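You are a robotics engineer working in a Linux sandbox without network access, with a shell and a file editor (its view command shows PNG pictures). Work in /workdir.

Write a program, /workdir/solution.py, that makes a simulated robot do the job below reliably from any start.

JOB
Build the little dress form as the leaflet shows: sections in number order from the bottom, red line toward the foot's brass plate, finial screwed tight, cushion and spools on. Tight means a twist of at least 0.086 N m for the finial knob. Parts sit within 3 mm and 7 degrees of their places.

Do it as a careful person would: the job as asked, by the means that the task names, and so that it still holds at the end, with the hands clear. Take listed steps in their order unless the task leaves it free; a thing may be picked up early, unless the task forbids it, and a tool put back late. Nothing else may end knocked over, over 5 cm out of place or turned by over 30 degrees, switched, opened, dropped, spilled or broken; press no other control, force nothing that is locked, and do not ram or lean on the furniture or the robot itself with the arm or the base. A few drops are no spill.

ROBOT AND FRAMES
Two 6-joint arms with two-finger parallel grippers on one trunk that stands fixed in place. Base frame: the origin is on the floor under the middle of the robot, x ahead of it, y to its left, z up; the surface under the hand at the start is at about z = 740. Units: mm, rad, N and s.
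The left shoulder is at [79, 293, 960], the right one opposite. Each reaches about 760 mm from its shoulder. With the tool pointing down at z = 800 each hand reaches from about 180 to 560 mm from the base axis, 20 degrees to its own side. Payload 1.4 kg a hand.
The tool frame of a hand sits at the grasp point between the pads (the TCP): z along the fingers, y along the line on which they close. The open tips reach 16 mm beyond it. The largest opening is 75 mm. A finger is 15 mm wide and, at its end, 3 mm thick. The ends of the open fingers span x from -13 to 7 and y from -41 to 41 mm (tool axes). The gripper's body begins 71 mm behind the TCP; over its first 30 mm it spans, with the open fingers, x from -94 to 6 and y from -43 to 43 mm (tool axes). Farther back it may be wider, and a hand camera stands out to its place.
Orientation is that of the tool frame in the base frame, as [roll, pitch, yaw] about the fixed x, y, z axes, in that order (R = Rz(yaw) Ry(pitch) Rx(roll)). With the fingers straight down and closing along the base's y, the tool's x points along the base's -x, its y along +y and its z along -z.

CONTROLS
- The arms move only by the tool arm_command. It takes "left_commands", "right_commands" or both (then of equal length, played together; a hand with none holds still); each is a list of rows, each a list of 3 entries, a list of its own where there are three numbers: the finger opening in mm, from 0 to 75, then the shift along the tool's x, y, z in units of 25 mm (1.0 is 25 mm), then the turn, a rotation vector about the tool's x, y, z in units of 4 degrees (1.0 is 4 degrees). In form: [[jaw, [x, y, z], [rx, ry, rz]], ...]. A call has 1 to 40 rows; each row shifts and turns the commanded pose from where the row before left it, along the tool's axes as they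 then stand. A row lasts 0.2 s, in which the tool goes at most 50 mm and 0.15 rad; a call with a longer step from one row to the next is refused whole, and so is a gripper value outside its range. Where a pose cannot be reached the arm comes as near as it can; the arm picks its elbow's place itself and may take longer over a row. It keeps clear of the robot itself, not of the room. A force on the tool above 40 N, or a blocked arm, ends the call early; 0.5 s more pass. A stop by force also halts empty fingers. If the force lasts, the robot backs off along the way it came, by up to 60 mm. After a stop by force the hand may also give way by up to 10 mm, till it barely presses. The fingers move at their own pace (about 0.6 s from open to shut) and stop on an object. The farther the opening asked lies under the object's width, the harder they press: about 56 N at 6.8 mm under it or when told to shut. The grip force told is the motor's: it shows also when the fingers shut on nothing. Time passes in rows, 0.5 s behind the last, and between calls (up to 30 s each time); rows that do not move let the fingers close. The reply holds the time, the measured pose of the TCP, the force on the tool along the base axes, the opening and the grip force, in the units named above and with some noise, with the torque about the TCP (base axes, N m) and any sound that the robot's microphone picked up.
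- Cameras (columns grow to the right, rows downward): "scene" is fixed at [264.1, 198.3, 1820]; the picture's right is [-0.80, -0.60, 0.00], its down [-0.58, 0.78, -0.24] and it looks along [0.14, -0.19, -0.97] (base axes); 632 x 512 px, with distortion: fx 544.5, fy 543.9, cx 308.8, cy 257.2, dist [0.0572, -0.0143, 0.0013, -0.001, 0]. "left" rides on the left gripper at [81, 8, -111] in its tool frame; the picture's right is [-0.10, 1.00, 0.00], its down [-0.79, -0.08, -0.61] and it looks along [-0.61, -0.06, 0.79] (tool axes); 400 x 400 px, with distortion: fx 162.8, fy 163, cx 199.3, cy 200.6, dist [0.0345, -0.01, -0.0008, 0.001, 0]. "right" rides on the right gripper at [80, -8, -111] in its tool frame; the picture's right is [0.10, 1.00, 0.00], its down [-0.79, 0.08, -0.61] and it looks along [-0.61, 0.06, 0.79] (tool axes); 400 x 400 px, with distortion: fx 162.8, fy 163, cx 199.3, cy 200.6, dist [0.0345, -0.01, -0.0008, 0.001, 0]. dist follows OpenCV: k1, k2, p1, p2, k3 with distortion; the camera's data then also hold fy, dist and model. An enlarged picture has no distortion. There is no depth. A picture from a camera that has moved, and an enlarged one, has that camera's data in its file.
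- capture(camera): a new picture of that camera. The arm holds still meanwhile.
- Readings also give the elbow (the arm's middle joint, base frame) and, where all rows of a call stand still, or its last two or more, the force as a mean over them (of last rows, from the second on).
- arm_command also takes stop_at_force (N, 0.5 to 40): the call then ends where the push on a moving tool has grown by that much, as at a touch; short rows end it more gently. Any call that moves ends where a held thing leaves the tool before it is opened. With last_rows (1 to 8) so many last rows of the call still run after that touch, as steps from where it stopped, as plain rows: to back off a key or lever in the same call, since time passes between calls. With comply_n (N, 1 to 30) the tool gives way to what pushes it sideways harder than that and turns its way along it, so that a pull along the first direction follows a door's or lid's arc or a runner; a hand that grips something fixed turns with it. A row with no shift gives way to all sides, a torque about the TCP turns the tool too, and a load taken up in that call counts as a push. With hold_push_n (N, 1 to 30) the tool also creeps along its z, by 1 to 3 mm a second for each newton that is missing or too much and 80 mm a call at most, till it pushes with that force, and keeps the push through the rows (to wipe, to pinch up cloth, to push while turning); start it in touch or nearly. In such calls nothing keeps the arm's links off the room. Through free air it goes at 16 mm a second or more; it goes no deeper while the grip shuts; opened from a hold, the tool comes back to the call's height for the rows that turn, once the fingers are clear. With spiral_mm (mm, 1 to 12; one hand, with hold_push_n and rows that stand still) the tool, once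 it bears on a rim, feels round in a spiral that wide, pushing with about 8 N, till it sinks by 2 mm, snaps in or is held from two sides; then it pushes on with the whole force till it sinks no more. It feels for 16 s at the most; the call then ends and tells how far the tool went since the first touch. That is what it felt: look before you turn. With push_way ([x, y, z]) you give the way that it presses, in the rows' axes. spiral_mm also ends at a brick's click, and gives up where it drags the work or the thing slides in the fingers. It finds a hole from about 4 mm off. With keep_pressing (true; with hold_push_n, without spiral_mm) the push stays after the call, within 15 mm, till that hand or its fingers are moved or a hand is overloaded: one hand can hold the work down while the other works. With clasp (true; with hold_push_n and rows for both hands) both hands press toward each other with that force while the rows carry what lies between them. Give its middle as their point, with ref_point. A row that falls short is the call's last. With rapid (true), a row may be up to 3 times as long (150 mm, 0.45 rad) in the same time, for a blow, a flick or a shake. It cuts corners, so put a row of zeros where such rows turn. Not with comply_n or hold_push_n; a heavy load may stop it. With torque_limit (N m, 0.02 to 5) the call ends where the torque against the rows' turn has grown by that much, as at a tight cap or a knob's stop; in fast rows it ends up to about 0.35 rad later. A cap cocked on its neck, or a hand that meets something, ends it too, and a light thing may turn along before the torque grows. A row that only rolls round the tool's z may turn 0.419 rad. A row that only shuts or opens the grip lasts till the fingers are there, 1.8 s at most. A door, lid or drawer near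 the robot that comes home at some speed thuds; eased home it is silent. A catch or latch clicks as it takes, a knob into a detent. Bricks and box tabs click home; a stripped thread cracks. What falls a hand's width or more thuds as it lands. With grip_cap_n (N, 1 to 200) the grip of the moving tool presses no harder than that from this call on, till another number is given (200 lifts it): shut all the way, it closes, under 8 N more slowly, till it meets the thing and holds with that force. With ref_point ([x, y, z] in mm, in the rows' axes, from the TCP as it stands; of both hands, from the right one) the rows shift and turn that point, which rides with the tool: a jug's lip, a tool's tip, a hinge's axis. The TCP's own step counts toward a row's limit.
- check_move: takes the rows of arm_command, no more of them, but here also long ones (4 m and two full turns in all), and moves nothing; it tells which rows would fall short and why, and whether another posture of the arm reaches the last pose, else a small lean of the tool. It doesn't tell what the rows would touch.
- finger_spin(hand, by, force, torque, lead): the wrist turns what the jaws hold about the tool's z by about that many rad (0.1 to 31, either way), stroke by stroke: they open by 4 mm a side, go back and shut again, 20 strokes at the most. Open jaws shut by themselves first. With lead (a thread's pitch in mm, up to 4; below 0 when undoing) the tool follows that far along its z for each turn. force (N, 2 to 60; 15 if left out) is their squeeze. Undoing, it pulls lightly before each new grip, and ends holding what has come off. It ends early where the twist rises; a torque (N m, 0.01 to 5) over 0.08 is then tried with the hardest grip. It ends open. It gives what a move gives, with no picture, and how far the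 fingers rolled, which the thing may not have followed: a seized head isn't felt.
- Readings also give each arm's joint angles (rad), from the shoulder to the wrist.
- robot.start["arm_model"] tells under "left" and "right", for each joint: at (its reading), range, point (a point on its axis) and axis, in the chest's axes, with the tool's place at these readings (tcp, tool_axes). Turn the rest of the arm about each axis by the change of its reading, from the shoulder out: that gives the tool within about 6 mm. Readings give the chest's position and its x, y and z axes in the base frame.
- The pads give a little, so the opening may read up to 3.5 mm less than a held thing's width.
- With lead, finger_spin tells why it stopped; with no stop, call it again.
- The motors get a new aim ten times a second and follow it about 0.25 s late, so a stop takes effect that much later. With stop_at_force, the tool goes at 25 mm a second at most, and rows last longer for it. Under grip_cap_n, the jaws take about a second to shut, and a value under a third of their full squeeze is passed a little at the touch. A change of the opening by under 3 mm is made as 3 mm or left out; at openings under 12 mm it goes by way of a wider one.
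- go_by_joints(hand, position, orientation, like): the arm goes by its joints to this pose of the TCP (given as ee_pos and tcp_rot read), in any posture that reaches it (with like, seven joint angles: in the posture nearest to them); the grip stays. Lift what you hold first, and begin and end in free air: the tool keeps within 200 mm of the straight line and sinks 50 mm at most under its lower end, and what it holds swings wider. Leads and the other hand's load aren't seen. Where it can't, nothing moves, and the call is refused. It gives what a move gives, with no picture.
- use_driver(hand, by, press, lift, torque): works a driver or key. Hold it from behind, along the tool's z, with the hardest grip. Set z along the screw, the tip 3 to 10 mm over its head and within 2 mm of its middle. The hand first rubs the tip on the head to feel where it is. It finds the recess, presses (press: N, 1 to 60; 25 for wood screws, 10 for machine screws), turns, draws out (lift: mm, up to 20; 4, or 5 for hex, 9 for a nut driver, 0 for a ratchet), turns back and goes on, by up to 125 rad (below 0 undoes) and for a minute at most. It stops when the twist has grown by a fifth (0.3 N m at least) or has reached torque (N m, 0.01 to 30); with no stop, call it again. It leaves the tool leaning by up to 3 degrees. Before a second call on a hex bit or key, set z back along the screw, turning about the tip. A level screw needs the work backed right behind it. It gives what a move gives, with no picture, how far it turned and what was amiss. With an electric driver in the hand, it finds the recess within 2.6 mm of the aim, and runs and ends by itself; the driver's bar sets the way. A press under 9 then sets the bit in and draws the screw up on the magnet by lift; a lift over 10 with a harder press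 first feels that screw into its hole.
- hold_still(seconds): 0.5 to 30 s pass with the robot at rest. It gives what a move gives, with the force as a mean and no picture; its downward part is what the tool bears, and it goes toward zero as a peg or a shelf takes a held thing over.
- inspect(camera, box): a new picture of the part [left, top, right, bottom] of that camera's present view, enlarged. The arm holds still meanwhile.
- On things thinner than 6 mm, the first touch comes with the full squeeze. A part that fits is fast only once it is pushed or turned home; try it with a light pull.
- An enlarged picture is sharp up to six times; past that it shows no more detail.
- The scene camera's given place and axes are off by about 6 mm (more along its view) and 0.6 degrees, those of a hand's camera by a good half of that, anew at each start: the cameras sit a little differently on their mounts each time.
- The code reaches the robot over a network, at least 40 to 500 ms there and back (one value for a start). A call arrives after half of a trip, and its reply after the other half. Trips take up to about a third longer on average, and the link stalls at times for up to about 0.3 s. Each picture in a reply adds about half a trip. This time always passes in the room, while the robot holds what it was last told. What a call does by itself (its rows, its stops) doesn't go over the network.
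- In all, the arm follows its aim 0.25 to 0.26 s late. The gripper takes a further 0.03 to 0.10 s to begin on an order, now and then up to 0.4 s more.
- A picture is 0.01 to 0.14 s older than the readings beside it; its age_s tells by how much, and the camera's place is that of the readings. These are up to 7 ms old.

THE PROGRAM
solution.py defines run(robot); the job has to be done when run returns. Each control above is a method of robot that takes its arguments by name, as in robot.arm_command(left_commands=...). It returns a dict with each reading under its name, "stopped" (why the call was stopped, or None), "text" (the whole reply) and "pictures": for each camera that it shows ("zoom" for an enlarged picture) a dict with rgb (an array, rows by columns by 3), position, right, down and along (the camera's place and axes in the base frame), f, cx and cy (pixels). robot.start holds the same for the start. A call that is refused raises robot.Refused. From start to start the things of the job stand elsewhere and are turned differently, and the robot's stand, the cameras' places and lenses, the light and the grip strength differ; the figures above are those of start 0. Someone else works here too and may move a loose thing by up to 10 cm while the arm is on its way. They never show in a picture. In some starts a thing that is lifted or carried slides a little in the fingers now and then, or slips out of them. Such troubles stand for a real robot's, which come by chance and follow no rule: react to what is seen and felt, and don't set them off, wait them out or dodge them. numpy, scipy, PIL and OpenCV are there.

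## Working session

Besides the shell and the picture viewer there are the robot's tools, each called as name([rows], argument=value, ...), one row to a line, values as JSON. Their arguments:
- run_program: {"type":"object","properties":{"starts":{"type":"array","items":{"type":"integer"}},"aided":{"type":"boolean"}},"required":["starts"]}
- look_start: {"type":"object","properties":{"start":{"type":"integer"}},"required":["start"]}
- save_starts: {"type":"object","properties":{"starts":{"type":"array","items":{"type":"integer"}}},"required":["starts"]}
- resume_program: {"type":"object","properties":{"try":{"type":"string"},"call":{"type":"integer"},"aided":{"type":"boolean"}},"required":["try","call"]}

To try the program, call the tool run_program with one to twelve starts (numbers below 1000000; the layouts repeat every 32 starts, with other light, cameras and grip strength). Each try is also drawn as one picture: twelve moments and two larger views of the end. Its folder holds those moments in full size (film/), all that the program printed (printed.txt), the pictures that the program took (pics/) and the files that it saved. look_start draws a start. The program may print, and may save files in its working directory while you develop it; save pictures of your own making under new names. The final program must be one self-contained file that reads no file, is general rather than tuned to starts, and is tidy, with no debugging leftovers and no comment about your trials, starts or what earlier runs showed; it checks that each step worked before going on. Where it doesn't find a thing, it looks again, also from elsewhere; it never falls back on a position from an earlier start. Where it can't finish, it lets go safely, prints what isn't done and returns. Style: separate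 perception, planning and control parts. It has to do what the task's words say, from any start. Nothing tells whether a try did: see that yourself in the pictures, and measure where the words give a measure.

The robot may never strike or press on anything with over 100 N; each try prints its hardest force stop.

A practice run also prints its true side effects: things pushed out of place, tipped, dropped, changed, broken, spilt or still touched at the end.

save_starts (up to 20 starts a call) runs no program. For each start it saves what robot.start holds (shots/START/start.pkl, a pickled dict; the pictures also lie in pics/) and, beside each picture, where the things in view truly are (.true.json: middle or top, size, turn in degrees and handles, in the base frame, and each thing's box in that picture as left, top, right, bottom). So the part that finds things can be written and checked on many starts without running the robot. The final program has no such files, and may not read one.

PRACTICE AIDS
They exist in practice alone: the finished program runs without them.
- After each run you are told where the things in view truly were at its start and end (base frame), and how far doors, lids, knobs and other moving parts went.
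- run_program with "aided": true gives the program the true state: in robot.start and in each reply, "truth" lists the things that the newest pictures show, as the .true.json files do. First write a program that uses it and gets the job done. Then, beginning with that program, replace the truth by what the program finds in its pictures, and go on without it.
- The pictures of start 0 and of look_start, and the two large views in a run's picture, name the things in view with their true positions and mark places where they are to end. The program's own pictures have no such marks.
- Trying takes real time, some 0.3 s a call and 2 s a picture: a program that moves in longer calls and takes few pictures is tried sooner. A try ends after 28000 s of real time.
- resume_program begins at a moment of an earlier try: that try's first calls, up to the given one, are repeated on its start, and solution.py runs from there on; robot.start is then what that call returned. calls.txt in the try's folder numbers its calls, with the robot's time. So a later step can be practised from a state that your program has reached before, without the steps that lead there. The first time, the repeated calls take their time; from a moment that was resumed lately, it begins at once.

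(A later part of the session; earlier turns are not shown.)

```bash
cd /workdir; cat src/c_vision.py src/d_belief.py
```

```text
from b_shapes import *

# ======================================================================================================
# Perception: one picture
# ======================================================================================================


def colour_features(rgb):
    """Log brightness, log red/green and log blue/green."""
    logs = np.log(rgb + 6.0)
    return np.stack([logs.mean(-1), logs[..., 0] - logs[..., 1], logs[..., 2] - logs[..., 1]], -1)


class View:
    """A picture with its lens."""

    def __init__(self, image, focal, centre, lens):
        self.image, self.focal, self.centre, self.lens = image, focal, centre, lens
        self.extent = np.array(image.shape[1::-1])

    @classmethod
    def of(cls, picture):
        return cls(picture["rgb"].astype(np.float32), np.array([picture["f"], picture.get("fy", picture["f"])]),
                   np.array([picture["cx"], picture["cy"]]), picture.get("dist"))

    def shrunk(self, factor):
        if factor < 1.2:
            return self
        size = np.round(self.extent / factor).astype(int)
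        scale = size / self.extent
        return View(cv2.resize(self.image, tuple(size), interpolation=cv2.INTER_AREA), self.focal * scale,
                    (self.centre + 0.5) * scale - 0.5, self.lens)

    def distort(self, x):
        if self.lens is None:
            return x
        k1, k2, p1, p2 = self.lens[:4]
        r2 = np.minimum((x ** 2).sum(-1, keepdims=True), 4)
        return (x * (1 + k1 * r2 + k2 * r2 ** 2) + 2 * x[..., :1] * x[..., 1:] * [p1, p2]
                + (r2 + 2 * x ** 2) * [p2, p1])

    def project(self, points):
        """Pixels of points given in the camera's frame."""
        return self.distort(points[..., :2] / np.maximum(points[..., 2:], 1)) * self.focal + self.centre

    def rays(self, pixels):
        x = seen = (pixels - self.centre) / self.focal
        for _ in range(4):
            x = x + seen - self.distort(x)
        return np.concatenate([x, np.ones_like(x[..., :1])], -1)

    def holds(self, pixels, border=0):
        return ((pixels >= border) & (pixels <= self.extent - 1 - border)).all(-1)

    def silhouette(self, solids, grown=0):
        """Mask of the pixels that the solids (shape, pose in the camera) cover."""
        mask = np.zeros(self.image.shape[:2], np.uint8)
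        for shape, T in solids:
            points = carry(T, shape.vertices)
            if points[:, 2].min() > 5:
                pixels = np.round(np.clip(self.project(points), -4000, 4000) * 8).astype(np.int32)
                cv2.fillConvexPoly(mask, cv2.convexHull(pixels), 1, shift=3)
        return cv2.dilate(mask, np.ones((2 * grown + 1,) * 2, np.uint8)) > 0


def sample(image, pixels):
    return cv2.remap(image, pixels.astype(np.float32), None, cv2.INTER_LINEAR, borderMode=cv2.BORDER_REPLICATE)


def cast(rays, solids):
    """Depth and material (-1 for none) of what rays (x, y, 1) meet first."""
    depth, material = np.full(len(rays), 1e5), np.full(len(rays), -1)
    for shape, T in solids:
        points = carry(T, shape.vertices)
        if points[:, 2].min() < 5:
            continue
        flat = points[:, :2] / points[:, 2:]
        near = np.flatnonzero(((rays[:, :2] > flat.min(0)) & (rays[:, :2] < flat.max(0))).all(1))
        if not len(near):
            continue
        normals, corners = shape.normals @ T[:3, :3].T, points[shape.faces]
        offsets = (normals * corners[:, 0]).sum(1)
        facing = np.flatnonzero(offsets < 0)
        corners, through = corners[facing], rays[near]
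        inside = np.all([through @ np.cross(corners[:, i], corners[:, i - 1]).T >= 0 for i in range(3)], 0)
        ray, face = np.nonzero(inside)
        ray, face = near[ray], facing[face]
        z = offsets[face] / np.minimum((rays[ray] * normals[face]).sum(1), -1e-9)
        np.minimum.at(depth, ray, z)
        first = z <= depth[ray]
        material[ray[first]] = shape.materials[face[first]]
    return depth, material


class Outline:
    """Points on the visible edges of a posed shape, each matched to an edge in the picture."""

    def __init__(self, view, shape, T, others, reach, on_felt):
        self.view = view
        self.spread(shape, T, others)
        if len(self.points):
            self.match(reach, on_felt)

    def spread(self, shape, T, others):
        view, vertices = self.view, carry(T, shape.vertices)
        facing = ((shape.normals @ T[:3, :3].T) * vertices[shape.faces[:, 0]]).sum(1) < 0
        a, b, one, two, sharp = shape.edges.T
        shown = (facing[one] != facing[two]) | (facing[one] & (sharp > 0))
        a, b, pixels = a[shown], b[shown], view.project(vertices)
        lengths = np.minimum(norm(pixels[b] - pixels[a], axis=1), 1000) + 1e-9
        ends = np.cumsum(lengths)
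        step = max(3.0, ends[-1] / 400)
        along = np.arange(step / 2, ends[-1], step)
        edge = np.searchsorted(ends, along)
        a, b, share = a[edge], b[edge], ((ends[edge] - along) / lengths[edge])[:, None]
        points = vertices[a] * share + vertices[b] * (1 - share)
        normals = (pixels[b] - pixels[a])[:, ::-1] * [1, -1] / lengths[edge, None]
        rays = points / np.maximum(points[:, 2:], 1)
        aside = np.pad(normals, ((0, 0), (0, 1))) * np.maximum(0.3 / np.maximum(points[:, 2:], 1), 1 / view.focal[0])
        depth, material = cast(np.vstack([rays, rays - aside, rays + aside]), [(shape, T), *others])
        depth, material = depth.reshape(3, -1), material.reshape(3, -1)
        seen = (depth[0] > points[:, 2] - 1) & (points[:, 2] > 10) & view.holds(view.project(points), 3)
        self.points, self.normals = carry(inv(T), points[seen]), normals[seen]
        self.pixels, self.sides = view.project(points[seen]), material[1:, seen]

    def match(self, reach, on_felt):
        """Seeks along each normal the step in colour that the materials on the two sides should give."""
        offsets = np.arange(-reach - 3, reach + 3.01, 0.5)
        lines = self.pixels[:, None] + self.normals[:, None] * offsets[:, None]
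        tangents = (self.normals[:, ::-1] * [1, -1])[:, None]
        profiles = sum(sample(self.view.image, lines + tangents * k) for k in (-1.5, 0, 1.5)) / 3
        slopes = 2 * ndimage.gaussian_filter1d(colour_features(profiles + 6), 1.6, axis=1, order=1)
        expected = PALETTE[np.maximum(self.sides[1], 0)] - PALETTE[np.maximum(self.sides[0], 0)]
        tint = norm(expected[:, 1:], axis=1)
        weights = np.column_stack([0.7 * np.clip(expected[:, 0] / 0.5, -1, 1),
                                   2.0 * expected[:, 1:] / np.maximum(tint, 0.18)[:, None]])
        scores = (slopes * weights[:, None]).sum(2) + 0.3 * abs(slopes[..., 0])
        self.contrast = np.clip(tint / 0.2 + abs(expected[:, 0]) / 0.7, 0.15, 1)
        if not on_felt:
            free = (self.sides < 0).any(0)
            scores[free] = (1.6 * norm(slopes[..., 1:], axis=2) + abs(slopes[..., 0]))[free]
        rows = np.arange(len(scores))
        best = (scores * np.exp(-0.5 * (offsets / reach) ** 2) * (abs(offsets) <= reach)).argmax(1)
        best = np.clip(best, 4, len(offsets) - 5)
        light = ndimage.gaussian_filter1d((profiles / 255) ** 2.2, 1.6, axis=1, order=1)
        ridge = (light * light[rows, best][:, None]).sum(2)
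        window = best[:, None] + np.arange(-3, 4)
        peak = window[rows, ridge[rows[:, None], window].argmax(1)]
        before, top, after = (ridge[rows, peak + k] for k in (-1, 0, 1))
        fine = np.clip(0.5 * (before - after) / np.minimum(before - 2 * top + after, -1e-12), -1, 1)
        self.found = self.pixels + self.normals * (offsets[peak] + 0.5 * fine)[:, None]
        self.strength = np.clip((scores[rows, best] - 0.025) / 0.06, 0, 1) * (abs(peak - best) < 3)

    def errors(self, T):
        """The distances in pixels left at pose T, and how a twist of T shrinks them."""
        points = carry(T, self.points)
        across = self.normals * self.view.focal / points[:, 2:]
        pull = np.column_stack([across, -(across * points[:, :2]).sum(1) / points[:, 2]]) @ T[:3, :3]
        return (((self.found - self.view.project(points)) * self.normals).sum(1),
                np.hstack([pull, np.cross(self.points, pull)]))


class Sighting:
    """A shape fitted to a picture: its pose in the camera, how well it fits, and what the picture tells of it."""

    def __init__(self, view, shape, guess, doubt, others, on_felt, slack, start=None):
        """The guess has the covariance doubt; the edges are sought up to slack mm from the start."""
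        self.shape, self.pose = shape, guess if start is None else start
        self.quality = self.support = self.marked = 0.0
        self.pixel = pixel = max(carry(guess, shape.middle)[2], 30) / view.focal[0]
        trust = np.linalg.inv(doubt + np.diag([0.01] * 3 + [1e-6] * 3))
        coarse = max(slack / pixel / 5, 1)
        for factor, reach in ((coarse, 5), (coarse, 3), (coarse ** 0.5, 3), (1, 2)):
            outline = Outline(view.shrunk(factor), shape, self.pose, others, reach, on_felt)
            if len(outline.points) < 12:
                return
            for scale in (reach / 2, reach / 4, 0.6):
                errors, slopes = outline.errors(self.pose)
                weights = outline.strength / (1 + (errors / scale) ** 2) ** 2
                weighted = slopes.T * weights / (0.25 * max(1, weights.sum() / 80))
                self.information, pull = weighted @ slopes, weighted @ errors
                step = np.linalg.solve(self.information + trust, pull + trust @ twist(inv(self.pose) @ guess))
                self.pose, self.pull = self.pose @ nudge(step), pull - self.information @ step
        close = abs(outline.errors(self.pose)[0]) < max(0.7, 0.3 / pixel)
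        met = close * np.minimum(2 * outline.strength, 1)
        self.support = outline.contrast @ met
        self.quality = self.support / outline.contrast.sum()
        marks = np.isin(outline.sides, [MATERIAL["red"], MATERIAL["brass"]]).any(0)
        self.marked = met[marks].sum() / (marks.sum() + 1)
        self.outline = outline

    def measurement(self, expected):
        """The twist from an expected pose to the seen one, and its covariance."""
        noise = np.linalg.inv(self.information + np.diag([1e-4] * 3 + [1e-1] * 3))
        middle = carry(self.pose, self.shape.middle)
        ray = middle @ self.pose[:3, :3]
        relative = 0.5 * self.pixel / self.shape.size
        bias = np.diag([(0.2 * self.pixel + 0.04) ** 2] * 3 + [(1.5 * relative + 0.002) ** 2] * 3)
        bias[:3, :3] += np.outer(ray, ray) * (relative + 0.001) ** 2
        lever = adjoint(shift(*self.shape.middle))
        return twist(inv(expected) @ self.pose) + noise @ self.pull, noise + lever @ bias @ lever.T


def felt_share(features):
    """How surely each pixel is felt, from its colour features next to the felt's."""
    return 1 / (1 + np.exp(np.clip((norm(features[..., 1:], axis=-1) - 0.19) / 0.025, -20, 20)))


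class Colouring:
    """How well each pixel of a picture suits each material; rates poses of a shape by that."""

    def __init__(self, view, felt, hidden):
        self.view = view = view.shrunk(view.focal[0] / 260)
        features = colour_features(cv2.GaussianBlur(view.image, (0, 0), 0.6)) - felt
        bare = felt_share(features)
        spread = 0.11 + 0.12 * norm(PALETTE[:, 1:], axis=1)
        distance = ((features - PALETTE[:, None, None]) / np.column_stack([spread * 0 + 0.55, spread, spread])
                    [:, None, None]) ** 2
        maps = (1 - bare) * (0.1 + 0.9 * np.exp(-0.5 * distance.sum(3))) - bare
        maps[MATERIAL["felt"]] = 0
        self.maps = np.pad(maps * ~view.silhouette(hidden), ((0, 0), (1, 1), (1, 1)))

    def rate(self, shape, poses):
        """Grows with the area that a shape covers at each pose and with the share of it that suits."""
        turned = poses[:, :3, :3].transpose(0, 2, 1)
        points = shape.patches @ turned + poses[:, None, :3, 3]
        facing = -np.einsum("ijk,ijk->ij", shape.patch_normals @ turned, points)
        pixels = np.clip(self.view.project(points) + 1.5, 0, self.view.extent + 1).astype(int)
        suits = self.maps[shape.patch_materials, pixels[..., 1], pixels[..., 0]]
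        areas = np.maximum(facing, 0) / np.maximum(points[..., 2], 30) ** 3 * shape.patch_area
        suited = (areas * suits).sum(1)
        return suited * abs(suited) / (areas.sum(1) + 1e-9)

    def climb(self, shape, start, doubt, count=300, rounds=4):
        """The best rated pose near a start with the covariance doubt, and its rating."""
        random = np.random.default_rng(0)
        values, vectors = np.linalg.eigh(doubt)
        root = vectors * np.sqrt(np.maximum(values, 0))
        for scale in 0.55 ** np.arange(rounds):
            twists = random.normal(size=(count, 6)) @ root.T * scale
            twists[0] = 0
            poses = np.tile(np.eye(4), (count, 1, 1))
            poses[:, :3, :3], poses[:, :3, 3] = Rotation.from_rotvec(twists[:, 3:]).as_matrix(), twists[:, :3]
            ratings = self.rate(shape, start @ poses)
            start = start @ poses[ratings.argmax()]
        return start, ratings.max()
from c_vision import *

# ======================================================================================================
# Perception: what is known of the arms and the parts
# ======================================================================================================

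# How an arm's true pose departs from its readings: joint offsets, sag per N m, play, a rest that changes with
# the posture, and twists of the shoulder and of the camera on its mount. Usual values and their spread.
OFFSET, SAG, PLAY, REST, STAND, SEAT = (slice(6 * i, 6 * i + 6) for i in range(6))
ARM_USUAL = np.concatenate([
    [0, 0.005, 0, 0, 0, 0], [0, 0.0007, 0.0005, 0.009, 0.015, 0], [-0.003, -0.0008, 0, 0, -0.0016, -0.0006],
    np.zeros(6), [0, 0, 0, -0.0015, -0.016, 0], np.zeros(6)])
ARM_SPREAD = np.concatenate([
    [0.012, 0.01, 0.01, 0.03, 0.035, 0.045], [0, 0.0006, 0.0006, 0.006, 0.008, 0], [0.0012] + [0.0008] * 5,
    [0.0015, 0.001, 0.001, 0.0013, 0.0016, 0.0016], [7, 4, 5, 0.003, 0.006, 0.001], [3, 3, 6, 0.006, 0.006, 0.006]])


def on_table(across, turn):
    """The spread of a part that stands on the table."""
    return np.array([across, across, 0.1, 0.002, 0.002, turn])


class Belief:
    """A Kalman filter over the calibration of both arms and the poses of the parts."""

    def __init__(self):
        sizes = {**{side: len(ARM_USUAL) for side in SIDES}, **{name: 6 for name in SHAPES}}
        ends = np.cumsum(list(sizes.values()))
        self.slot = {key: slice(end - size, end) for (key, size), end in zip(sizes.items(), ends)}
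        self.covariance = np.diag(np.concatenate([ARM_SPREAD, ARM_SPREAD, np.zeros(6 * len(SHAPES))]) ** 2)
        self.arm = {side: ARM_USUAL.copy() for side in SIDES}
        self.q, self.pushed = {side: np.zeros(6) for side in SIDES}, {side: np.zeros(6) for side in SIDES}
        self.poses, self.holder = {}, {}

    def read(self, side, q, lag):
        """Takes in an arm's joint angles, and how far they trail their command."""
        kept = math.exp(-norm(q - self.q[side]) / 0.5)
        rest = np.arange(REST.start, REST.stop) + self.slot[side].start
        self.arm[side][REST] *= kept
        self.covariance[rest] *= kept
        self.covariance[:, rest] *= kept
        self.covariance[rest, rest] += (1 - kept ** 2) * ARM_SPREAD[REST] ** 2
        self.q[side], self.pushed[side] = q, np.clip(lag / 0.004, -1, 1)

    def hand(self, side, q=None, pushed=None):
        """The true pose of a tool, now or at other joint readings."""
        arm = self.arm[side]
        q = self.q[side] if q is None else q
        pushed = self.pushed[side] if pushed is None else pushed
        rest = arm[REST] * math.exp(-norm(q - self.q[side]) / 0.5)
        true = q + arm[OFFSET] + arm[SAG] * gravity_torques(*chain(side, q)) + arm[PLAY] * pushed + rest
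        return shift(*SHOULDER[side]) @ nudge(arm[STAND]) @ shift(*-SHOULDER[side]) @ forward(side, true)

    def mount(self, side):
        return MOUNT[side] @ nudge(self.arm[side][SEAT])

    def camera(self, side):
        return self.hand(side) @ self.mount(side)

    def readings_for(self, side, T):
        """The joint readings at which the tool truly has the pose T, and their margin to the limits."""
        told = T
        for _ in range(3):
            q = joints(side, told)[0]
            told = forward(side, q) @ inv(self.hand(side, q)) @ T
        return joints(side, told)

    def where(self, name):
        return self.hand(self.holder[name]) @ self.poses[name] if name in self.holder else self.poses[name]

    def on_foot(self, name):
        """Whether a part is on or over the foot."""
        if name == "foot" or "foot" not in self.poses:
            return False
        return norm((self.where(name) - self.where("foot"))[:2, 3]) < 70

    def put(self, name, T, spread, holder=None):
        """Starts afresh on a part; a held part's pose is given in the tool's frame."""
        self.forget(name)
        self.poses[name] = T
        if holder:
            self.holder[name] = holder
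        slot = self.slot[name]
        self.covariance[slot], self.covariance[:, slot] = 0, 0
        self.loosen(name, spread)

    def loosen(self, name, spread):
        self.covariance[self.slot[name], self.slot[name]] += np.diag(np.square(spread))

    def forget(self, name):
        self.poses.pop(name, None)
        self.holder.pop(name, None)

    def hand_slopes(self, side):
        """How the state twists a tool, in the base frame."""
        T, points, axes = chain(side, self.q[side])
        screws = np.hstack([np.cross(points, axes), axes]).T
        slopes = np.zeros((6, len(self.covariance)))
        slopes[:, self.slot[side]] = np.hstack([
            screws, screws * gravity_torques(T, points, axes), screws * self.pushed[side], screws,
            adjoint(shift(*SHOULDER[side])), np.zeros((6, 6))])
        return slopes

    def expect(self, side, name):
        """The pose of a part (None: of the hand itself) in a camera, and how the state twists it."""
        T = self.hand(side) if name is None else self.where(name)
        seen = inv(self.camera(side)) @ T
        slopes = np.zeros((6, len(self.covariance)))
        if name is not None:
            moved = self.hand_slopes(self.holder[name]) if name in self.holder else 0
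            slopes = adjoint(inv(T)) @ (moved - self.hand_slopes(side))
            slopes[:, self.slot[name]] = np.eye(6)
        slopes[:, self.slot[side]][:, SEAT] = -adjoint(inv(seen))
        return seen, slopes

    def doubt(self, slopes):
        return slopes @ self.covariance @ slopes.T

    def absorb(self, side, name, sighting, gate=40.0):
        """Corrects the state by a sighting, unless that is too unlikely; tells whether it did."""
        expected, slopes = self.expect(side, name)
        change, noise = sighting.measurement(expected)
        noise[5, 5] += 1.0 if name in ROUND else 0.0
        weight = np.linalg.inv(self.doubt(slopes) + noise)
        self.surprise = change @ weight @ change
        if self.surprise > gate:
            return False
        shared = self.covariance @ slopes.T
        step = shared @ weight @ change
        self.covariance -= shared @ weight @ shared.T
        self.covariance = (self.covariance + self.covariance.T) / 2
        for key in SIDES:
            self.arm[key] += step[self.slot[key]]
        for key in self.poses:
            self.poses[key] = self.poses[key] @ nudge(step[self.slot[key]])
        return True
```

```bash
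cd /workdir; cat src/e_eyes.py
```

```text
from d_belief import *

# ======================================================================================================
# Perception: looking through a wrist camera
# ======================================================================================================

CELL = 2.5
MAP_X, MAP_Y = np.arange(100, 950, CELL), np.arange(-800, 800, CELL)
MAP_POINTS = np.stack(np.meshgrid(MAP_X, MAP_Y, [TABLE], indexing="ij"), -1)[:, :, 0]


def note(*words):
    pass


class Eye:
    """Takes the pictures of one wrist camera and turns them into beliefs."""

    def __init__(self, robot, belief, arm):
        self.robot, self.belief, self.arm, self.side = robot, belief, arm, arm.side
        self.wide = View.of(robot.start["pictures"][self.side])
        self.felts, self.tried, self.records = [], [], []

    def develop(self, picture):
        self.arm.read_camera(pose(np.array([picture["right"], picture["down"], picture["along"]]).T,
                                  picture["position"]))
        return View.of(picture)

    def glance(self):
        self.wide = self.develop(self.robot.capture(camera=self.side)["pictures"][self.side])
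        return self.wide

    def pixels(self, points):
        """Where points of the room show in the whole picture."""
        return self.wide.project(carry(inv(self.belief.camera(self.side)), points))

    def zoom(self, points, border):
        """An enlarged picture of the points with a border (mm) round them."""
        pixels = np.clip(self.pixels(points), 0, 400)
        distance = norm(np.mean(points, 0) - self.belief.camera(self.side)[:3, 3])
        middle = (pixels.min(0) + pixels.max(0)) / 2
        half = np.clip(np.ptp(pixels, axis=0).max() / 2 + border * self.wide.focal[0] / distance, 34, 199)
        u, v = np.clip(middle, half, 400 - half)
        box = [int(u - half), int(v - half), int(u + half), int(v + half)]
        return self.develop(self.robot.inspect(camera=self.side, box=box)["pictures"]["zoom"])

    def hand_solids(self):
        T = inv(self.belief.mount(self.side))
        return [(shape, T) for shape in PALM + finger_shapes(round(self.arm.gap))]

    def part_solids(self, *left_out):
        T = inv(self.belief.camera(self.side))
        return [(SHAPES[name], T @ self.belief.where(name)) for name in self.belief.poses if name not in left_out]

    @property
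    def felt(self):
        return np.median(self.felts, 0)

    def learn_felt(self, view):
        """The felt's colour is the commonest one in the middle of the table."""
        points = MAP_POINTS[(abs(MAP_POINTS[..., 0] - 430) < 180) & (abs(MAP_POINTS[..., 1]) < 480)][::7]
        pixels = self.pixels(points)
        u, v = pixels[view.holds(pixels) & (pixels[:, 1] < 175)].astype(int).T
        if len(u) > 300:
            self.felts.append(np.median(colour_features(view.image[v, u]), 0))

    def check_fingers(self):
        """Finds the open fingers in the picture, which tells how the camera sits on the hand."""
        view = self.zoom(carry(self.belief.hand(self.side), OPEN_FINGERS.vertices[OPEN_FINGERS.vertices[:, 2] > -25]), 3)
        seen, slopes = self.belief.expect(self.side, None)
        doubt, palm = self.belief.doubt(slopes), [(shape, seen) for shape in PALM]
        slack = float(np.clip(3 * math.sqrt(doubt[0, 0]), 2, 7))
        sighting = Sighting(view, OPEN_FINGERS, seen, doubt, palm, False, slack)
        ok = sighting.quality > 0.45 and self.belief.absorb(self.side, None, sighting)
        note("fingers", self.side, sighting, ok)
        return ok

    def measure(self, view, name, least=0.5):
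        """Refines a part's pose from a picture; tells whether it shows where it is believed to be."""
        shape, (seen, slopes) = SHAPES[name], self.belief.expect(self.side, name)
        T = self.belief.where(name)
        on_felt = T[2, 3] < TABLE + (90 if name in self.belief.holder else 40) and not self.belief.on_foot(name)
        least *= 0.7 if name == "foot" else 1.0
        doubt, starts = self.belief.doubt(slopes), [seen]
        turn = (name not in ROUND) * math.sqrt(doubt[5, 5])
        spread = math.sqrt(np.trace(doubt[:3, :3]) + (np.trace(doubt[3:5, 3:5]) + turn ** 2) * shape.radius ** 2)
        if spread > (4 if on_felt else 8):
            starts.append(Colouring(view, self.felt, self.hand_solids()).climb(shape, seen, 2 * doubt)[0])
        if turn > 0.05 and not on_felt:
            starts += [seen @ pose(rz(sign * 1.5 * turn)) for sign in (1, -1)]
        others, slack = self.hand_solids() + self.part_solids(name), min(1.5 + 1.5 * spread, 6)
        sighting = max((Sighting(view, shape, seen, doubt, others, on_felt, slack, start) for start in starts),
                       key=lambda sighting: sighting.quality)
        ok = sighting.quality > least and sighting.support > 10 and self.belief.absorb(self.side, name, sighting)
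        note("measure", name, sighting, ok, spread)
        return ok

    def in_sight(self, name):
        """The share of a part that the whole picture shows past the hand."""
        points = carry(self.belief.expect(self.side, name)[0], SHAPES[name].patches[::4])
        shown = self.wide.holds(self.wide.project(points), 3) & (points[:, 2] > 30)
        rays = points / np.maximum(points[:, 2:], 1)
        return np.mean(shown & (cast(rays, self.hand_solids())[0] > points[:, 2]))

    def table_masks(self, view, camera, height, hand, parts, fringe=0):
        """Which map cells, lifted to a height, show in a picture, which show felt, and which a known part.

        Things count as wider by a fringe of pixels.
        """
        points = carry(inv(camera), MAP_POINTS + UP * height)
        pixels = view.project(points)
        bare = felt_share(colour_features(cv2.GaussianBlur(view.image, (0, 0), 0.7)) - self.felt)
        layers = [view.silhouette(hand, 4 + fringe), ndimage.minimum_filter(bare, 2 * fringe + 1),
                  view.silhouette(parts, 2 + fringe)]
        layers = sample(np.dstack(layers).astype(np.float32), pixels)
        steep = camera[2, 3] - TABLE > 0.5 * norm(points, axis=2)
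        shown = view.holds(pixels, 2) & (points[..., 2] > 30) & (layers[..., 0] < 0.5) & steep
        return shown, shown & (layers[..., 1] > 0.5), shown & (layers[..., 2] > 0.5)

    def strangers(self, view):
        """Places and half widths of things on the felt that no known part explains, nearest first."""
        camera = self.belief.camera(self.side)
        shown, bare, known = self.table_masks(view, camera, 10, self.hand_solids(), self.part_solids())
        depth = cv2.distanceTransform((shown & ~bare & ~known).astype(np.uint8), cv2.DIST_L2, 5) * CELL
        depth = cv2.GaussianBlur(depth, (0, 0), 1.5)

        def share(mask, reach):
            return cv2.blur(mask.astype(np.float32), (int(2 * reach / CELL),) * 2)

        peaks = (depth == ndimage.maximum_filter(depth, 15)) & (depth > 6.5) & (depth < 80)
        peaks &= (share(shown, 38) > 0.97) & (share(bare | known, 110) > 0.35 * share(shown, 110))
        peaks &= (abs(MAP_POINTS[..., 0] - 510) < 320) & (abs(MAP_POINTS[..., 1]) < 660)
        found = zip(MAP_POINTS[peaks] + UP * 10, depth[peaks])
        return sorted(found, key=lambda item: norm(item[0] - camera[:3, 3]))

    def candidates(self, colouring, spot):
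        """The best rated standing pose of each kind of part that covers a spot."""
        camera, rated = self.belief.camera(self.side), []
        for name, shape in SHAPES.items():
            ray = spot - camera[:3, 3]
            base = spot + ray / ray[2] * (TABLE + min(shape.middle[2], shape.patches[:, 2].mean()) - spot[2])
            yaws = [0.0] if name in ROUND or name == "pole" else np.arange(6) * math.pi / 6
            steps = np.linspace(-0.28, 0.28, 9) * shape.size
            poses = np.array([standing(base[0], base[1], yaw) for yaw in yaws]).repeat(81, 0)
            poses[:, :2, 3] += np.tile(list(itertools.product(steps, steps)), (len(yaws), 1))
            poses = inv(camera) @ poses
            start = poses[colouring.rate(shape, poses).argmax()]
            spread = [0.04 * shape.size] * 2 + [0, 0, 0, 0.2 * (len(yaws) > 1)]
            seen, rating = colouring.climb(shape, start, np.diag(np.square(spread)), 60, 3)
            rated.append((rating, name, camera @ seen))
        return sorted(rated, key=lambda item: -item[0])

    def identify(self, spot, half_width):
        """Looks closely at a spot; gives the name and the sighting of the part that fits there best."""
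        reach = 105 if half_width > 36 else 66 if half_width > 16 else 55
        view = self.zoom(spot + reach * np.array([[1, 0, 0], [-1, 0, 0], [0, 1, 0], [0, -1, 0]]), 0)
        others = self.hand_solids() + self.part_solids()
        rated = self.candidates(Colouring(view, self.felt, others), spot)
        camera, fits = self.belief.camera(self.side), []
        for rating, name, T in rated[:5]:
            if rating <= max(0.55 * rated[0][0], 0):
                break
            turns = [0] if name in ROUND else [0, 0.52, 1.05] if name == "pole" else [0, math.pi]
            for turn in turns:
                trial = copy.deepcopy(self.belief)
                trial.put(name, T @ pose(rz(turn)), on_table(20, 0.3))
                seen, slopes = trial.expect(self.side, name)
                sighting = Sighting(view, SHAPES[name], seen, trial.doubt(slopes), others, True, 5.0)
                fits.append((sighting.quality + 0.2 * sighting.marked, name, sighting, rating / rated[0][0]))
        fits.sort(key=lambda fit: -fit[0])
        note("identify", spot, half_width, fits)
        return fits[0][1:3] if fits else (None, None)

    def adopt(self, name, sighting):
        """Takes a newly seen part into the belief, standing on the table."""
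        camera = self.belief.camera(self.side)
        T = camera @ sighting.pose
        ray = T[:3, 3] - camera[:3, 3]
        x, y, _ = camera[:3, 3] + ray * (TABLE - camera[2, 3]) / ray[2]
        self.belief.put(name, standing(x, y, heading(T)), on_table(30, 0.3))
        if not self.belief.absorb(self.side, name, sighting):
            self.belief.forget(name)
        return name in self.belief.poses

    def confirm(self, name, spread):
        """Looks for a part where it is believed to be, and then farther and farther round there."""
        view = self.zoom(carry(self.belief.where(name), SHAPES[name].vertices), 16)
        for scale in (1, 3, 6):
            self.belief.loosen(name, spread * scale)
            if self.measure(view, name, 0.5 if scale == 1 else 0.6):
                return True
        return False

    def vacated(self, view, name):
        """The share of a part's believed place that shows bare felt."""
        points = carry(self.belief.expect(self.side, name)[0], SHAPES[name].patches)
        colours = sample(view.image, view.project(points)[None])
        return felt_share(colour_features(colours) - self.felt).mean()

    def sweep(self, fixed=()):
        """Takes a whole picture, checks the parts in it that aren't fixed, and names the things that are new."""
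        view = self.glance()
        self.learn_felt(view)
        self.records.append((view, self.belief.camera(self.side), self.hand_solids()))
        for name in sorted(self.belief.poses, key=lambda name: -SHAPES[name].size):
            if name in fixed or name in self.belief.holder or self.in_sight(name) < 0.9:
                continue
            if not self.measure(view, name) and self.vacated(view, name) > 0.25:
                if not self.confirm(name, on_table(2.5, 0.07)):
                    note("GONE", name)
                    self.belief.forget(name)
        seen_here = []
        while len(self.belief.poses) < len(SHAPES):
            spots = [(spot, width) for spot, width in self.strangers(view)
                     if all(norm(spot - other) > 25 for other in seen_here)
                     and sum(norm(spot - other) < 30 for other in self.tried) < 2]
            if not spots:
                break
            seen_here.append(spots[0][0])
            name, sighting = self.identify(*spots[0])
            if not (name and sighting.quality > (0.5 if name == "cushion" else 0.6) and name not in self.belief.poses
                    and self.adopt(name, sighting)):
                self.tried.append(spots[0][0])


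def chart_table(eyes, belief):
    """From the whole pictures so far: the mask of the table top, and points on all things that aren't parts."""
    levels = [4, 14, 26, 42, 62, 90, 130, 180, 250]
    clear = np.zeros((len(levels), *MAP_POINTS.shape[:2]), bool)
    foreign = np.zeros(MAP_POINTS.shape[:2], bool)
    watched = foreign.copy()
    for eye in eyes:
        for view, camera, hand in eye.records:
            parts = [(SHAPES[name], inv(camera) @ T) for name, T in belief.poses.items()]
            for level, height in enumerate(levels[:-1]):
                shown, bare, known = eye.table_masks(view, camera, height, hand, parts, 3)
                clear[level] |= bare
                if level == 0:
                    foreign |= shown & ~bare & ~known
                    watched |= shown
    clear[-1] = True
    labels = ndimage.label(ndimage.binary_opening(clear[0], iterations=2))[0]
    felt = labels == np.bincount(labels[labels > 0]).argmax()
    top = cv2.fillConvexPoly(np.zeros(felt.shape, np.uint8), cv2.convexHull(cv2.findNonZero(felt.astype(np.uint8))), 1) > 0
    taken = np.zeros(felt.shape, np.uint8)
    for name, T in belief.poses.items():
        cells = (carry(T, SHAPES[name].vertices)[:, 1::-1] - [MAP_Y[0], MAP_X[0]]) / CELL
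        cv2.fillConvexPoly(taken, cv2.convexHull(np.round(cells).astype(np.int32)), 1)
    blocked = (foreign | ~watched) & ~clear[0] & ~ndimage.binary_dilation(taken, iterations=6)
    blocked = ndimage.binary_opening(blocked & (ndimage.binary_erosion(top, iterations=4) | (MAP_POINTS[..., 0] > 480)))
    heights = np.array(levels)[clear.argmax(0)] * blocked
    points = []
    for height in range(4, 250, 8):
        solid = heights > height
        rim = solid & ~(ndimage.binary_erosion(solid, border_value=1) & (heights > height + 8))
        points.append(MAP_POINTS[rim][::2 if height < 60 else 5] + UP * height)
    return top & ~blocked, np.vstack(points)
```

```bash
cd /workdir; cat src/f_planning.py
```

```text
from e_eyes import *

# ======================================================================================================
# Planning
# ======================================================================================================

# Each part in the leaflet's order: its place on the foot, and how far above that it starts to engage.
PLACES = {"foot": (shift(0, 0, 0), 0.0), "blue spool": (shift(-PIN, 0, 12), 34.4), "cushion": (shift(0, 0, 12), 20.0),
          "yellow spool": (shift(PIN, 0, 12), 34.4), "pole": (shift(0, 0, 14), 18.0),
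          "hem board": (shift(0, 0, 94), 12.7),
          **{name: (shift(0, 0, 112 + SECTION * i), PEG) for i, name in enumerate(SECTIONS + ["shoulder"])},
          "neck": (shift(0, 0, 280), 25.8), "finial": (shift(0, 0, 298), 7.8)}
ORDER = list(PLACES)
TILTS = (0.1, 0.25, 0.38, 0.48, 0.58, 0.68, 0.76, 0.82, 0.87, 0.92, 0.97, 1.03, 1.1)
HOVER = 45.0
CAMERA_BODY, CAMERA_RADIUS = (0, 0, -6), 21.0

Grasp = collections.namedtuple("Grasp", "hand width opening cost")
Move = collections.namedtuple("Move", "name side grasp target")
Strokes = collections.namedtuple("Strokes", "side grasp first last")


def holds_of(name, firm):
    """Where a part can be pinched: x, height of the fingertips, directions (None: any) and a cost."""
    lengthwise, square_on = [0, math.pi], list(np.arange(4) * math.pi / 2)
    pegs = [(x, SHAPES[name].height - PEG + 1.2, None, 5 - r / 2) for x, r in PEGS]
    best, others = {
        "foot": ((0, 14.5, square_on, 0), []),
        "pole": ((0, 81.2, square_on, 0), [(0, 62, None, 1)]),
        "blue spool": ((0, 12, None, 0), [(0, 20, None, 0.5)]),
        "yellow spool": ((0, 12, None, 0), [(0, 20, None, 0.5)]),
        "cushion": ((0, 3, None, 0), []),
        "neck": ((0, 3, None, 0), [(0, 8, None, 0.5)]),
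        "finial": ((0, 2.8, None, 0), [(0, 14, None, 0.5)]),
        "hem board": ((0, 4, lengthwise, 0), pegs),
        "shoulder": ((0, 24, None, 0), [(0, 30, None, 1)]),
    }.get(name, ((0, 3, lengthwise, 0), pegs))
    return [best] if firm else [best, *others]


@functools.lru_cache(None)
def grasps_of(name, firm):
    """Hand poses in the frame of an upright part. Firm ones are good for building with."""
    grasps, skin = [], SHAPES[name].skin
    for x, height, azimuths, cost in holds_of(name, firm):
        within = skin[(skin[:, 2] > height - 0.5) & (skin[:, 2] < height + 16)]
        if x or name == "foot":
            within = within[norm(within[:, :2] - [x, 0], axis=1) < 15]
        if name == "foot":
            within = np.pad(square(10), ((0, 0), (0, 1)))
        for azimuth in np.arange(24) * math.tau / 24 if azimuths is None else azimuths:
            across = (within - [x, 0, 0]) @ rz(azimuth)[:, 1]
            width = np.ptp(across)
            shorts = [0.0] if firm or width < 25 or name == "pole" else [0.0, 0.12 * width, 0.22 * width]
            for tilt, short in itertools.product(TILTS, shorts):
                if width < WIDEST - 7 and (not short or tilt > 0.7):
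                    c, s = math.cos(tilt), math.sin(tilt)
                    offset = [-10 * s - c - short, (across.min() + across.max()) / 2, height + TIP * c + FINGER_FRONT * s]
                    grasps.append(Grasp(tool([x, 0, 0] + rz(azimuth) @ offset, azimuth, tilt), width,
                                        min(width + 20, WIDEST), cost + 20 * short / width + 2 * abs(tilt - 0.4)))
    return grasps


def box_distance(*beyond):
    """Distance to a box, from how far points lie beyond it along each axis."""
    beyond = np.array(beyond)
    return np.sqrt((np.maximum(beyond, 0) ** 2).sum(0)) + np.minimum(beyond.max(0), 0)


def rod_distance(points, a, b, radius):
    share = np.clip((points - a) @ (b - a) / ((b - a) @ (b - a)), 0, 1)
    return norm(points - a - share[:, None] * (b - a), axis=1) - radius


def finger_distance(points, gap):
    """Distance from points in the tool's frame to the fingers."""
    x, y, z = points.T
    levels, *faces = np.array(FINGER).T
    back, inner, outer = (np.interp(z, levels, face) for face in faces)
    y = abs(y) - gap / 2
    return box_distance(np.maximum(x - FINGER_FRONT, 0.74 * (back - x)), np.maximum(inner - y, y - outer),
                        np.maximum(z - TIP, levels[0] - z))


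def body_distance(points, side, gap):
    """Distance from points in the tool's frame to the palm, the motor and the camera."""
    x, y, z = points.T
    palm = box_distance(abs(x + 42) - 52, abs(y) - max(45, gap / 2 + 24), abs(z + 80) - 22)
    motor = rod_distance(points, np.array([-44, 0, -101.0]), -HAND, 36)
    camera = carry(MOUNT[side], CAMERA_BODY)
    stalk = rod_distance(points, np.array([-20, 0, -135.0]), camera, 9)
    return np.min([palm, motor, stalk, norm(points - camera, axis=1) - CAMERA_RADIUS], 0)


def own_body():
    """Points on the bench that the arms stand on, and on their columns."""
    across = np.arange(-520, 520, 9)
    bench = [(163, y, z) for y in across for z in range(760, 857, 9)] + [(x, y, 857) for y in across for x in range(64, 164, 9)]
    return np.vstack([bench] + [np.pad(disc(60), ((0, 0), (0, 1))) + shoulder + UP * z
                                for shoulder in SHOULDER.values() for z in range(-100, 50, 12)])


class Room:
    """The things to keep clear of, as points."""

    def __init__(self, belief, fixtures, things):
        self.belief = belief
        self.points = np.vstack([fixtures] + [carry(T, SHAPES[name].skin) for name, T in things])
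        self.tall = self.points[self.points[:, 2] > TABLE + 70][::3]

    def clearance(self, side, q, gap, load=None, low=False):
        """The least distance from an arm and its load (name, pose in the hand) to anything.

        With low, the fingertips and the load may come down to the table.
        """
        T = self.belief.hand(side, q)
        offsets = self.points - carry(T, [0, 0, -70])
        points = carry(inv(T), self.points[np.einsum("ij,ij->i", offsets, offsets) < 190 ** 2])
        corners = [(x, y * (gap / 2 + w), z) for x, w, z in ((7, 3, TIP), (-4.5, 3, TIP), (-94, 23, -53), (12, 23, -58))
                   for y in (-1, 1)]
        heights = carry(T, corners)[:, 2] - TABLE
        least = [60.0, heights[:4].min() + 30 * low, heights[4:].min(), carry(T @ MOUNT[side], CAMERA_BODY)[2] - TABLE - CAMERA_RADIUS]
        if len(points):
            least += [finger_distance(points, gap).min(), body_distance(points, side, gap).min() - 3]
        if load and not low:
            shape = SHAPES[load[0]]
            least.append(carry(T @ load[1], shape.vertices)[:, 2].min() - TABLE)
            if len(points):
                x, y, z = carry(inv(load[1]), points).T
                a, b, c = np.maximum(shape.high, -shape.low)
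                rim = (np.hypot(x / a, y / b) - 1.05) * b
                least.append(box_distance(rim, np.maximum(z - c, -z)).min())
        if len(self.tall):
            _, _, elbow, wrist, knuckle, _ = chain(side, q)[1]
            least += [rod_distance(self.tall, a, b, 48).min() for a, b in ((elbow, wrist), (wrist, knuckle))]
        return min(least)

    def reaches(self, side, T, gap, rise):
        """The clearance on the way straight down to a tool pose from a height; below zero if out of reach."""
        least = 60.0
        for height in (0, rise, rise / 2):
            q, margin = self.belief.readings_for(side, shift(0, 0, height) @ T)
            if margin < 0.03:
                return -1.0
            least = min(least, self.clearance(side, q, gap, low=True), 4 + 60 * margin)
            if least < 0:
                break
        return least

    def route(self, side, start, goal, gap, load=None):
        """Joint postures that lead from start to goal clear of everything, or None."""
        nodes = [start, goal]
        for q in (start, goal):
            T = forward(side, q)
            inward = (SHOULDER[side] - T[:3, 3]) * [1, 1, 0]
            for pull, rise in itertools.product((0, 0.15, 0.35), (0, 35, 90, 160, 250)):
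                q, margin = joints(side, shift(*(inward * pull + UP * rise)) @ T)
                if margin > 0.05 and (pull or rise):
                    nodes.append(q)
        nodes += [posture(side, bearing, 250, 1000, 0, 0.3) for bearing in (-0.5, 0.0, 0.5)]
        room = [self.clearance(side, q, gap, load) for q in nodes]
        marks = np.array([carry(forward(side, q), [(0, 0, 0), (80, 0, -110), (-90, 0, -60)]) for q in nodes])
        lengths = norm(marks[:, None] - marks[None], axis=3).max(2)

        @functools.lru_cache(None)
        def free(a, b, wanted):
            shares = np.linspace(0, 1, int(lengths[a, b] / 16) + 3)[1:-1]
            for share in shares[np.argsort(abs(shares - 0.5))]:
                needed = min(wanted, room[a] - 2 + 0.15 * share * lengths[a, b],
                             room[b] - 2 + 0.15 * (1 - share) * lengths[a, b])
                if self.clearance(side, nodes[a] + share * (nodes[b] - nodes[a]), gap, load) < needed:
                    return False
            return True

        for wanted in (24, 12):
            vias = [i for i in range(2, len(nodes)) if room[i] > wanted]
            routes = [(0, *via, 1) for count in range(3) for via in itertools.permutations(vias, count)]
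            routes.sort(key=lambda route: sum(lengths[a, b] + 15 for a, b in zip(route, route[1:])))
            for route in routes:
                if all(free(a, b, wanted) for a, b in zip(route, route[1:])):
                    return [nodes[i] for i in route[1:]]
        return None


def posture(side, bearing, distance, height, turn, tilt):
    """Joints for a hand at a bearing and distance from its shoulder; the right arm mirrors the left."""
    sign = SIDES[side]
    position = SHOULDER[side] * [1, 1, 0] + rz(sign * bearing) @ [distance, 0, height]
    return joints(side, tool(position, sign * (bearing + turn), tilt))[0]


def crowding(clearance):
    """What it costs to work with little room."""
    return 12 / clearance if clearance > 3 else math.inf


class Planner:
    """Chooses the site for the form, and which hand takes a part how and where to."""

    def __init__(self, belief, top, fixtures):
        self.belief, self.fixtures = belief, np.vstack([fixtures, own_body()])
        self.free = cv2.distanceTransform(top.astype(np.uint8), cv2.DIST_L2, 5) * CELL
        sites = [standing(x, y, -math.pi / 2) for x in (345, 330, 360) for y in (0, -25, 25, -50, 50)]
        rim = np.pad(oval(100, 70), ((0, 0), (0, 1)))
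        self.site = max(sites, key=lambda T: min(self.elbow_room(carry(T, rim)).min(), 20))

    def elbow_room(self, points):
        """How far points of the table are from its edges and from things that aren't parts."""
        cells = np.round((points[..., :2] - [MAP_X[0], MAP_Y[0]]) / CELL).astype(int)
        cells = np.clip(cells, 0, np.array(self.free.shape) - 1)
        return self.free[cells[..., 0], cells[..., 1]]

    def room(self, *left_out, ghosts=()):
        """The room as believed, with ghosts of parts where they are to end."""
        things = [(name, T) for name, T in self.belief.poses.items()
                  if name not in left_out and name not in self.belief.holder]
        return Room(self.belief, self.fixtures, things + [(name, self.site @ PLACES[name][0]) for name in ghosts])

    def in_the_way(self, name):
        """Whether a part lies where the foot is to stand or where the hands work round it."""
        x, y, _ = carry(inv(self.site) @ self.belief.where(name), SHAPES[name].vertices).T
        return np.hypot(x / 112, y / 85).min() < (1.6 if name == "pole" else 1)

    def places_on_form(self, name):
        """The poses, all alike, in which a part may end."""
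        if name == "foot":
            return [(standing(*self.site[:2, 3], -math.pi / 2), 0.0), (standing(*self.site[:2, 3], math.pi / 2), 8.0)]
        turns = 24 if name in ROUND else 4 if name == "pole" else 1
        return [(self.site @ PLACES[name][0] @ pose(rz(math.tau * k / turns)), 0.0) for k in range(turns)]

    def places_on_table(self, name, side):
        """Free spots near a part, and turns there, from which it is easily taken for building."""
        shape, now = SHAPES[name], self.belief.where(name)
        spots = MAP_POINTS[::8, ::8].reshape(-1, 3)
        away = spots - SHOULDER[side]
        distance, bearing = norm(away[:, :2], axis=1), np.arctan2(away[:, 1], away[:, 0])
        others = self.room(name, ghosts=["foot"]).points
        others = cKDTree(others[others[:, 2] < TABLE + 60, :2])
        space = np.minimum(others.query(spots[:, :2], distance_upper_bound=200)[0], self.elbow_room(spots)) - shape.radius
        costs = (norm(spots - now[:3, 3], axis=1) / 250 + 45 / np.clip(space, 1, 60) + abs(distance - 380) / 200
                 + np.maximum(260 - norm(spots - self.site[:3, 3], axis=1), 0) / 25)
        costs[(space < 18) | (distance < 230) | (distance > 540) | (abs(bearing) > 0.8)] = math.inf
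        building = SIDES[side] * math.pi / 2 + heading(self.site)
        places = []
        for _ in range(10):
            best = costs.argmin()
            if costs[best] == math.inf:
                break
            for turn in np.arange(-9, 9) * math.pi / 9:
                awkward = 0 if name in ROUND or name == "pole" else min(abs(turn) ** 3 / 3, 4)
                places.append((standing(*spots[best, :2], bearing[best] + turn - building), costs[best] + awkward))
            costs[norm(spots - spots[best], axis=1) < 50] = math.inf
        return places

    def best_end(self, name, side, hand, width, onto_form, targets, room, budget):
        """The cheapest of some targets for a part with a hand at a pose in its frame, and its cost."""
        rise = PLACES[name][1] + 14 if onto_form and name != "foot" else 25
        ends, best = [], None
        for target, cost in targets:
            q, margin = joints(side, shift(0, 0, rise) @ target @ hand)
            if onto_form and name == "finial":
                margin = min(margin, joints(side, target @ pose(rz(-1.2), UP * rise) @ hand)[1])
            if margin > 0.02:
                tight = joints(side, shift(0, 0, rise + 25) @ target @ hand)[1] < 0.05
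                ends.append((cost + 0.15 * q[5] ** 2 + 0.3 / (margin + 0.1) + 1.5 * tight, target))
        for cost, target in sorted(ends, key=lambda end: end[0])[:12]:
            if cost + 0.2 > budget:
                break
            cost += crowding(room.reaches(side, target @ hand, width + 12, rise))
            if cost < budget:
                best, budget = target, cost
        return best, budget

    def plan(self, name, onto_form, ghosts=(), shunned=()):
        """The best move of a part onto the form, or else to a handier spot on the table; None if there is none."""
        now, skin = self.belief.where(name), SHAPES[name].skin
        room, best, best_cost = self.room(name, ghosts=ghosts), None, math.inf
        below = [ghost for ghost in ghosts if ORDER.index(ghost) < ORDER.index(name)]
        goal_room = self.room(name, ghosts=below) if onto_form else room
        for side in SIDES:
            if norm(now[:2, 3] - SHOULDER[side][:2]) > 790:
                continue
            targets = self.places_on_form(name) if onto_form else self.places_on_table(name, side)
            options = []
            for grasp in grasps_of(name, onto_form):
                q, margin = joints(side, shift(*(SHOULDER[side] - now[:3, 3]) * [0.02, 0.02, 0]) @ now @ grasp.hand)
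                if margin > 0:
                    again = sum(side == other.side and norm(grasp.hand[:3, :3] - other.grasp.hand[:3, :3]) < 0.3
                                for other in shunned)
                    options.append((grasp.cost + 0.15 * q[5] ** 2 + 0.2 / (margin + 0.1) + 2 * again, grasp))
            cheapest = min([cost for _, cost in targets], default=math.inf)
            for cost, grasp in sorted(options, key=lambda option: option[0]):
                if cost + cheapest + 0.6 > best_cost:
                    break
                points = carry(inv(grasp.hand), skin)
                if min(finger_distance(points, grasp.opening).min() - 0.5,
                       body_distance(points, side, grasp.opening).min() - 5) < 0:
                    continue
                cost += crowding(room.reaches(side, now @ grasp.hand, grasp.opening, HOVER))
                if cost + cheapest < best_cost:
                    target, extra = self.best_end(name, side, grasp.hand, grasp.width, onto_form, targets, goal_room,
                                                  best_cost - cost)
                    if target is not None:
                        best, best_cost = Move(name, side, grasp, target), cost + extra
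        note("plan", name, onto_form, best and best.side, best_cost, best and math.acos(-best.grasp.hand[2, 2]))
        return best

    def spot_for_load(self, name, side, gap):
        """Where on the table to put a part as it now sits in a hand; None if nowhere."""
        return self.best_end(name, side, inv(self.belief.poses[name]), gap, False, self.places_on_table(name, side),
                             self.room(), math.inf)[0]

    def plan_strokes(self, side):
        """A grasp of the finial on the form, and the azimuths from and to which a hand can turn it."""
        centre = self.belief.where("finial")[:3, 3]
        bearing = math.atan2(*(centre - SHOULDER[side])[1::-1])
        options = []
        for grasp in grasps_of("finial", True):
            if abs(heading(grasp.hand @ pose(DOWN))) < 1e-3:
                poses = {swing: [pose(rz(bearing + sign * swing), centre + UP * rise) @ grasp.hand
                                 for sign in (1, 0, -1) for rise in (-6, 10)] for swing in (0.85, 0.7, 0.55, 0.4)}
                options += [(grasp.cost - 4 * swing, swing, grasp) for swing in poses
                            if all(self.belief.readings_for(side, T)[1] > 0.1 for T in poses[swing])]
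        if not options:
            return None
        _, swing, grasp = min(options, key=lambda option: option[0])
        return Strokes(side, grasp, bearing + swing, bearing - swing)
```

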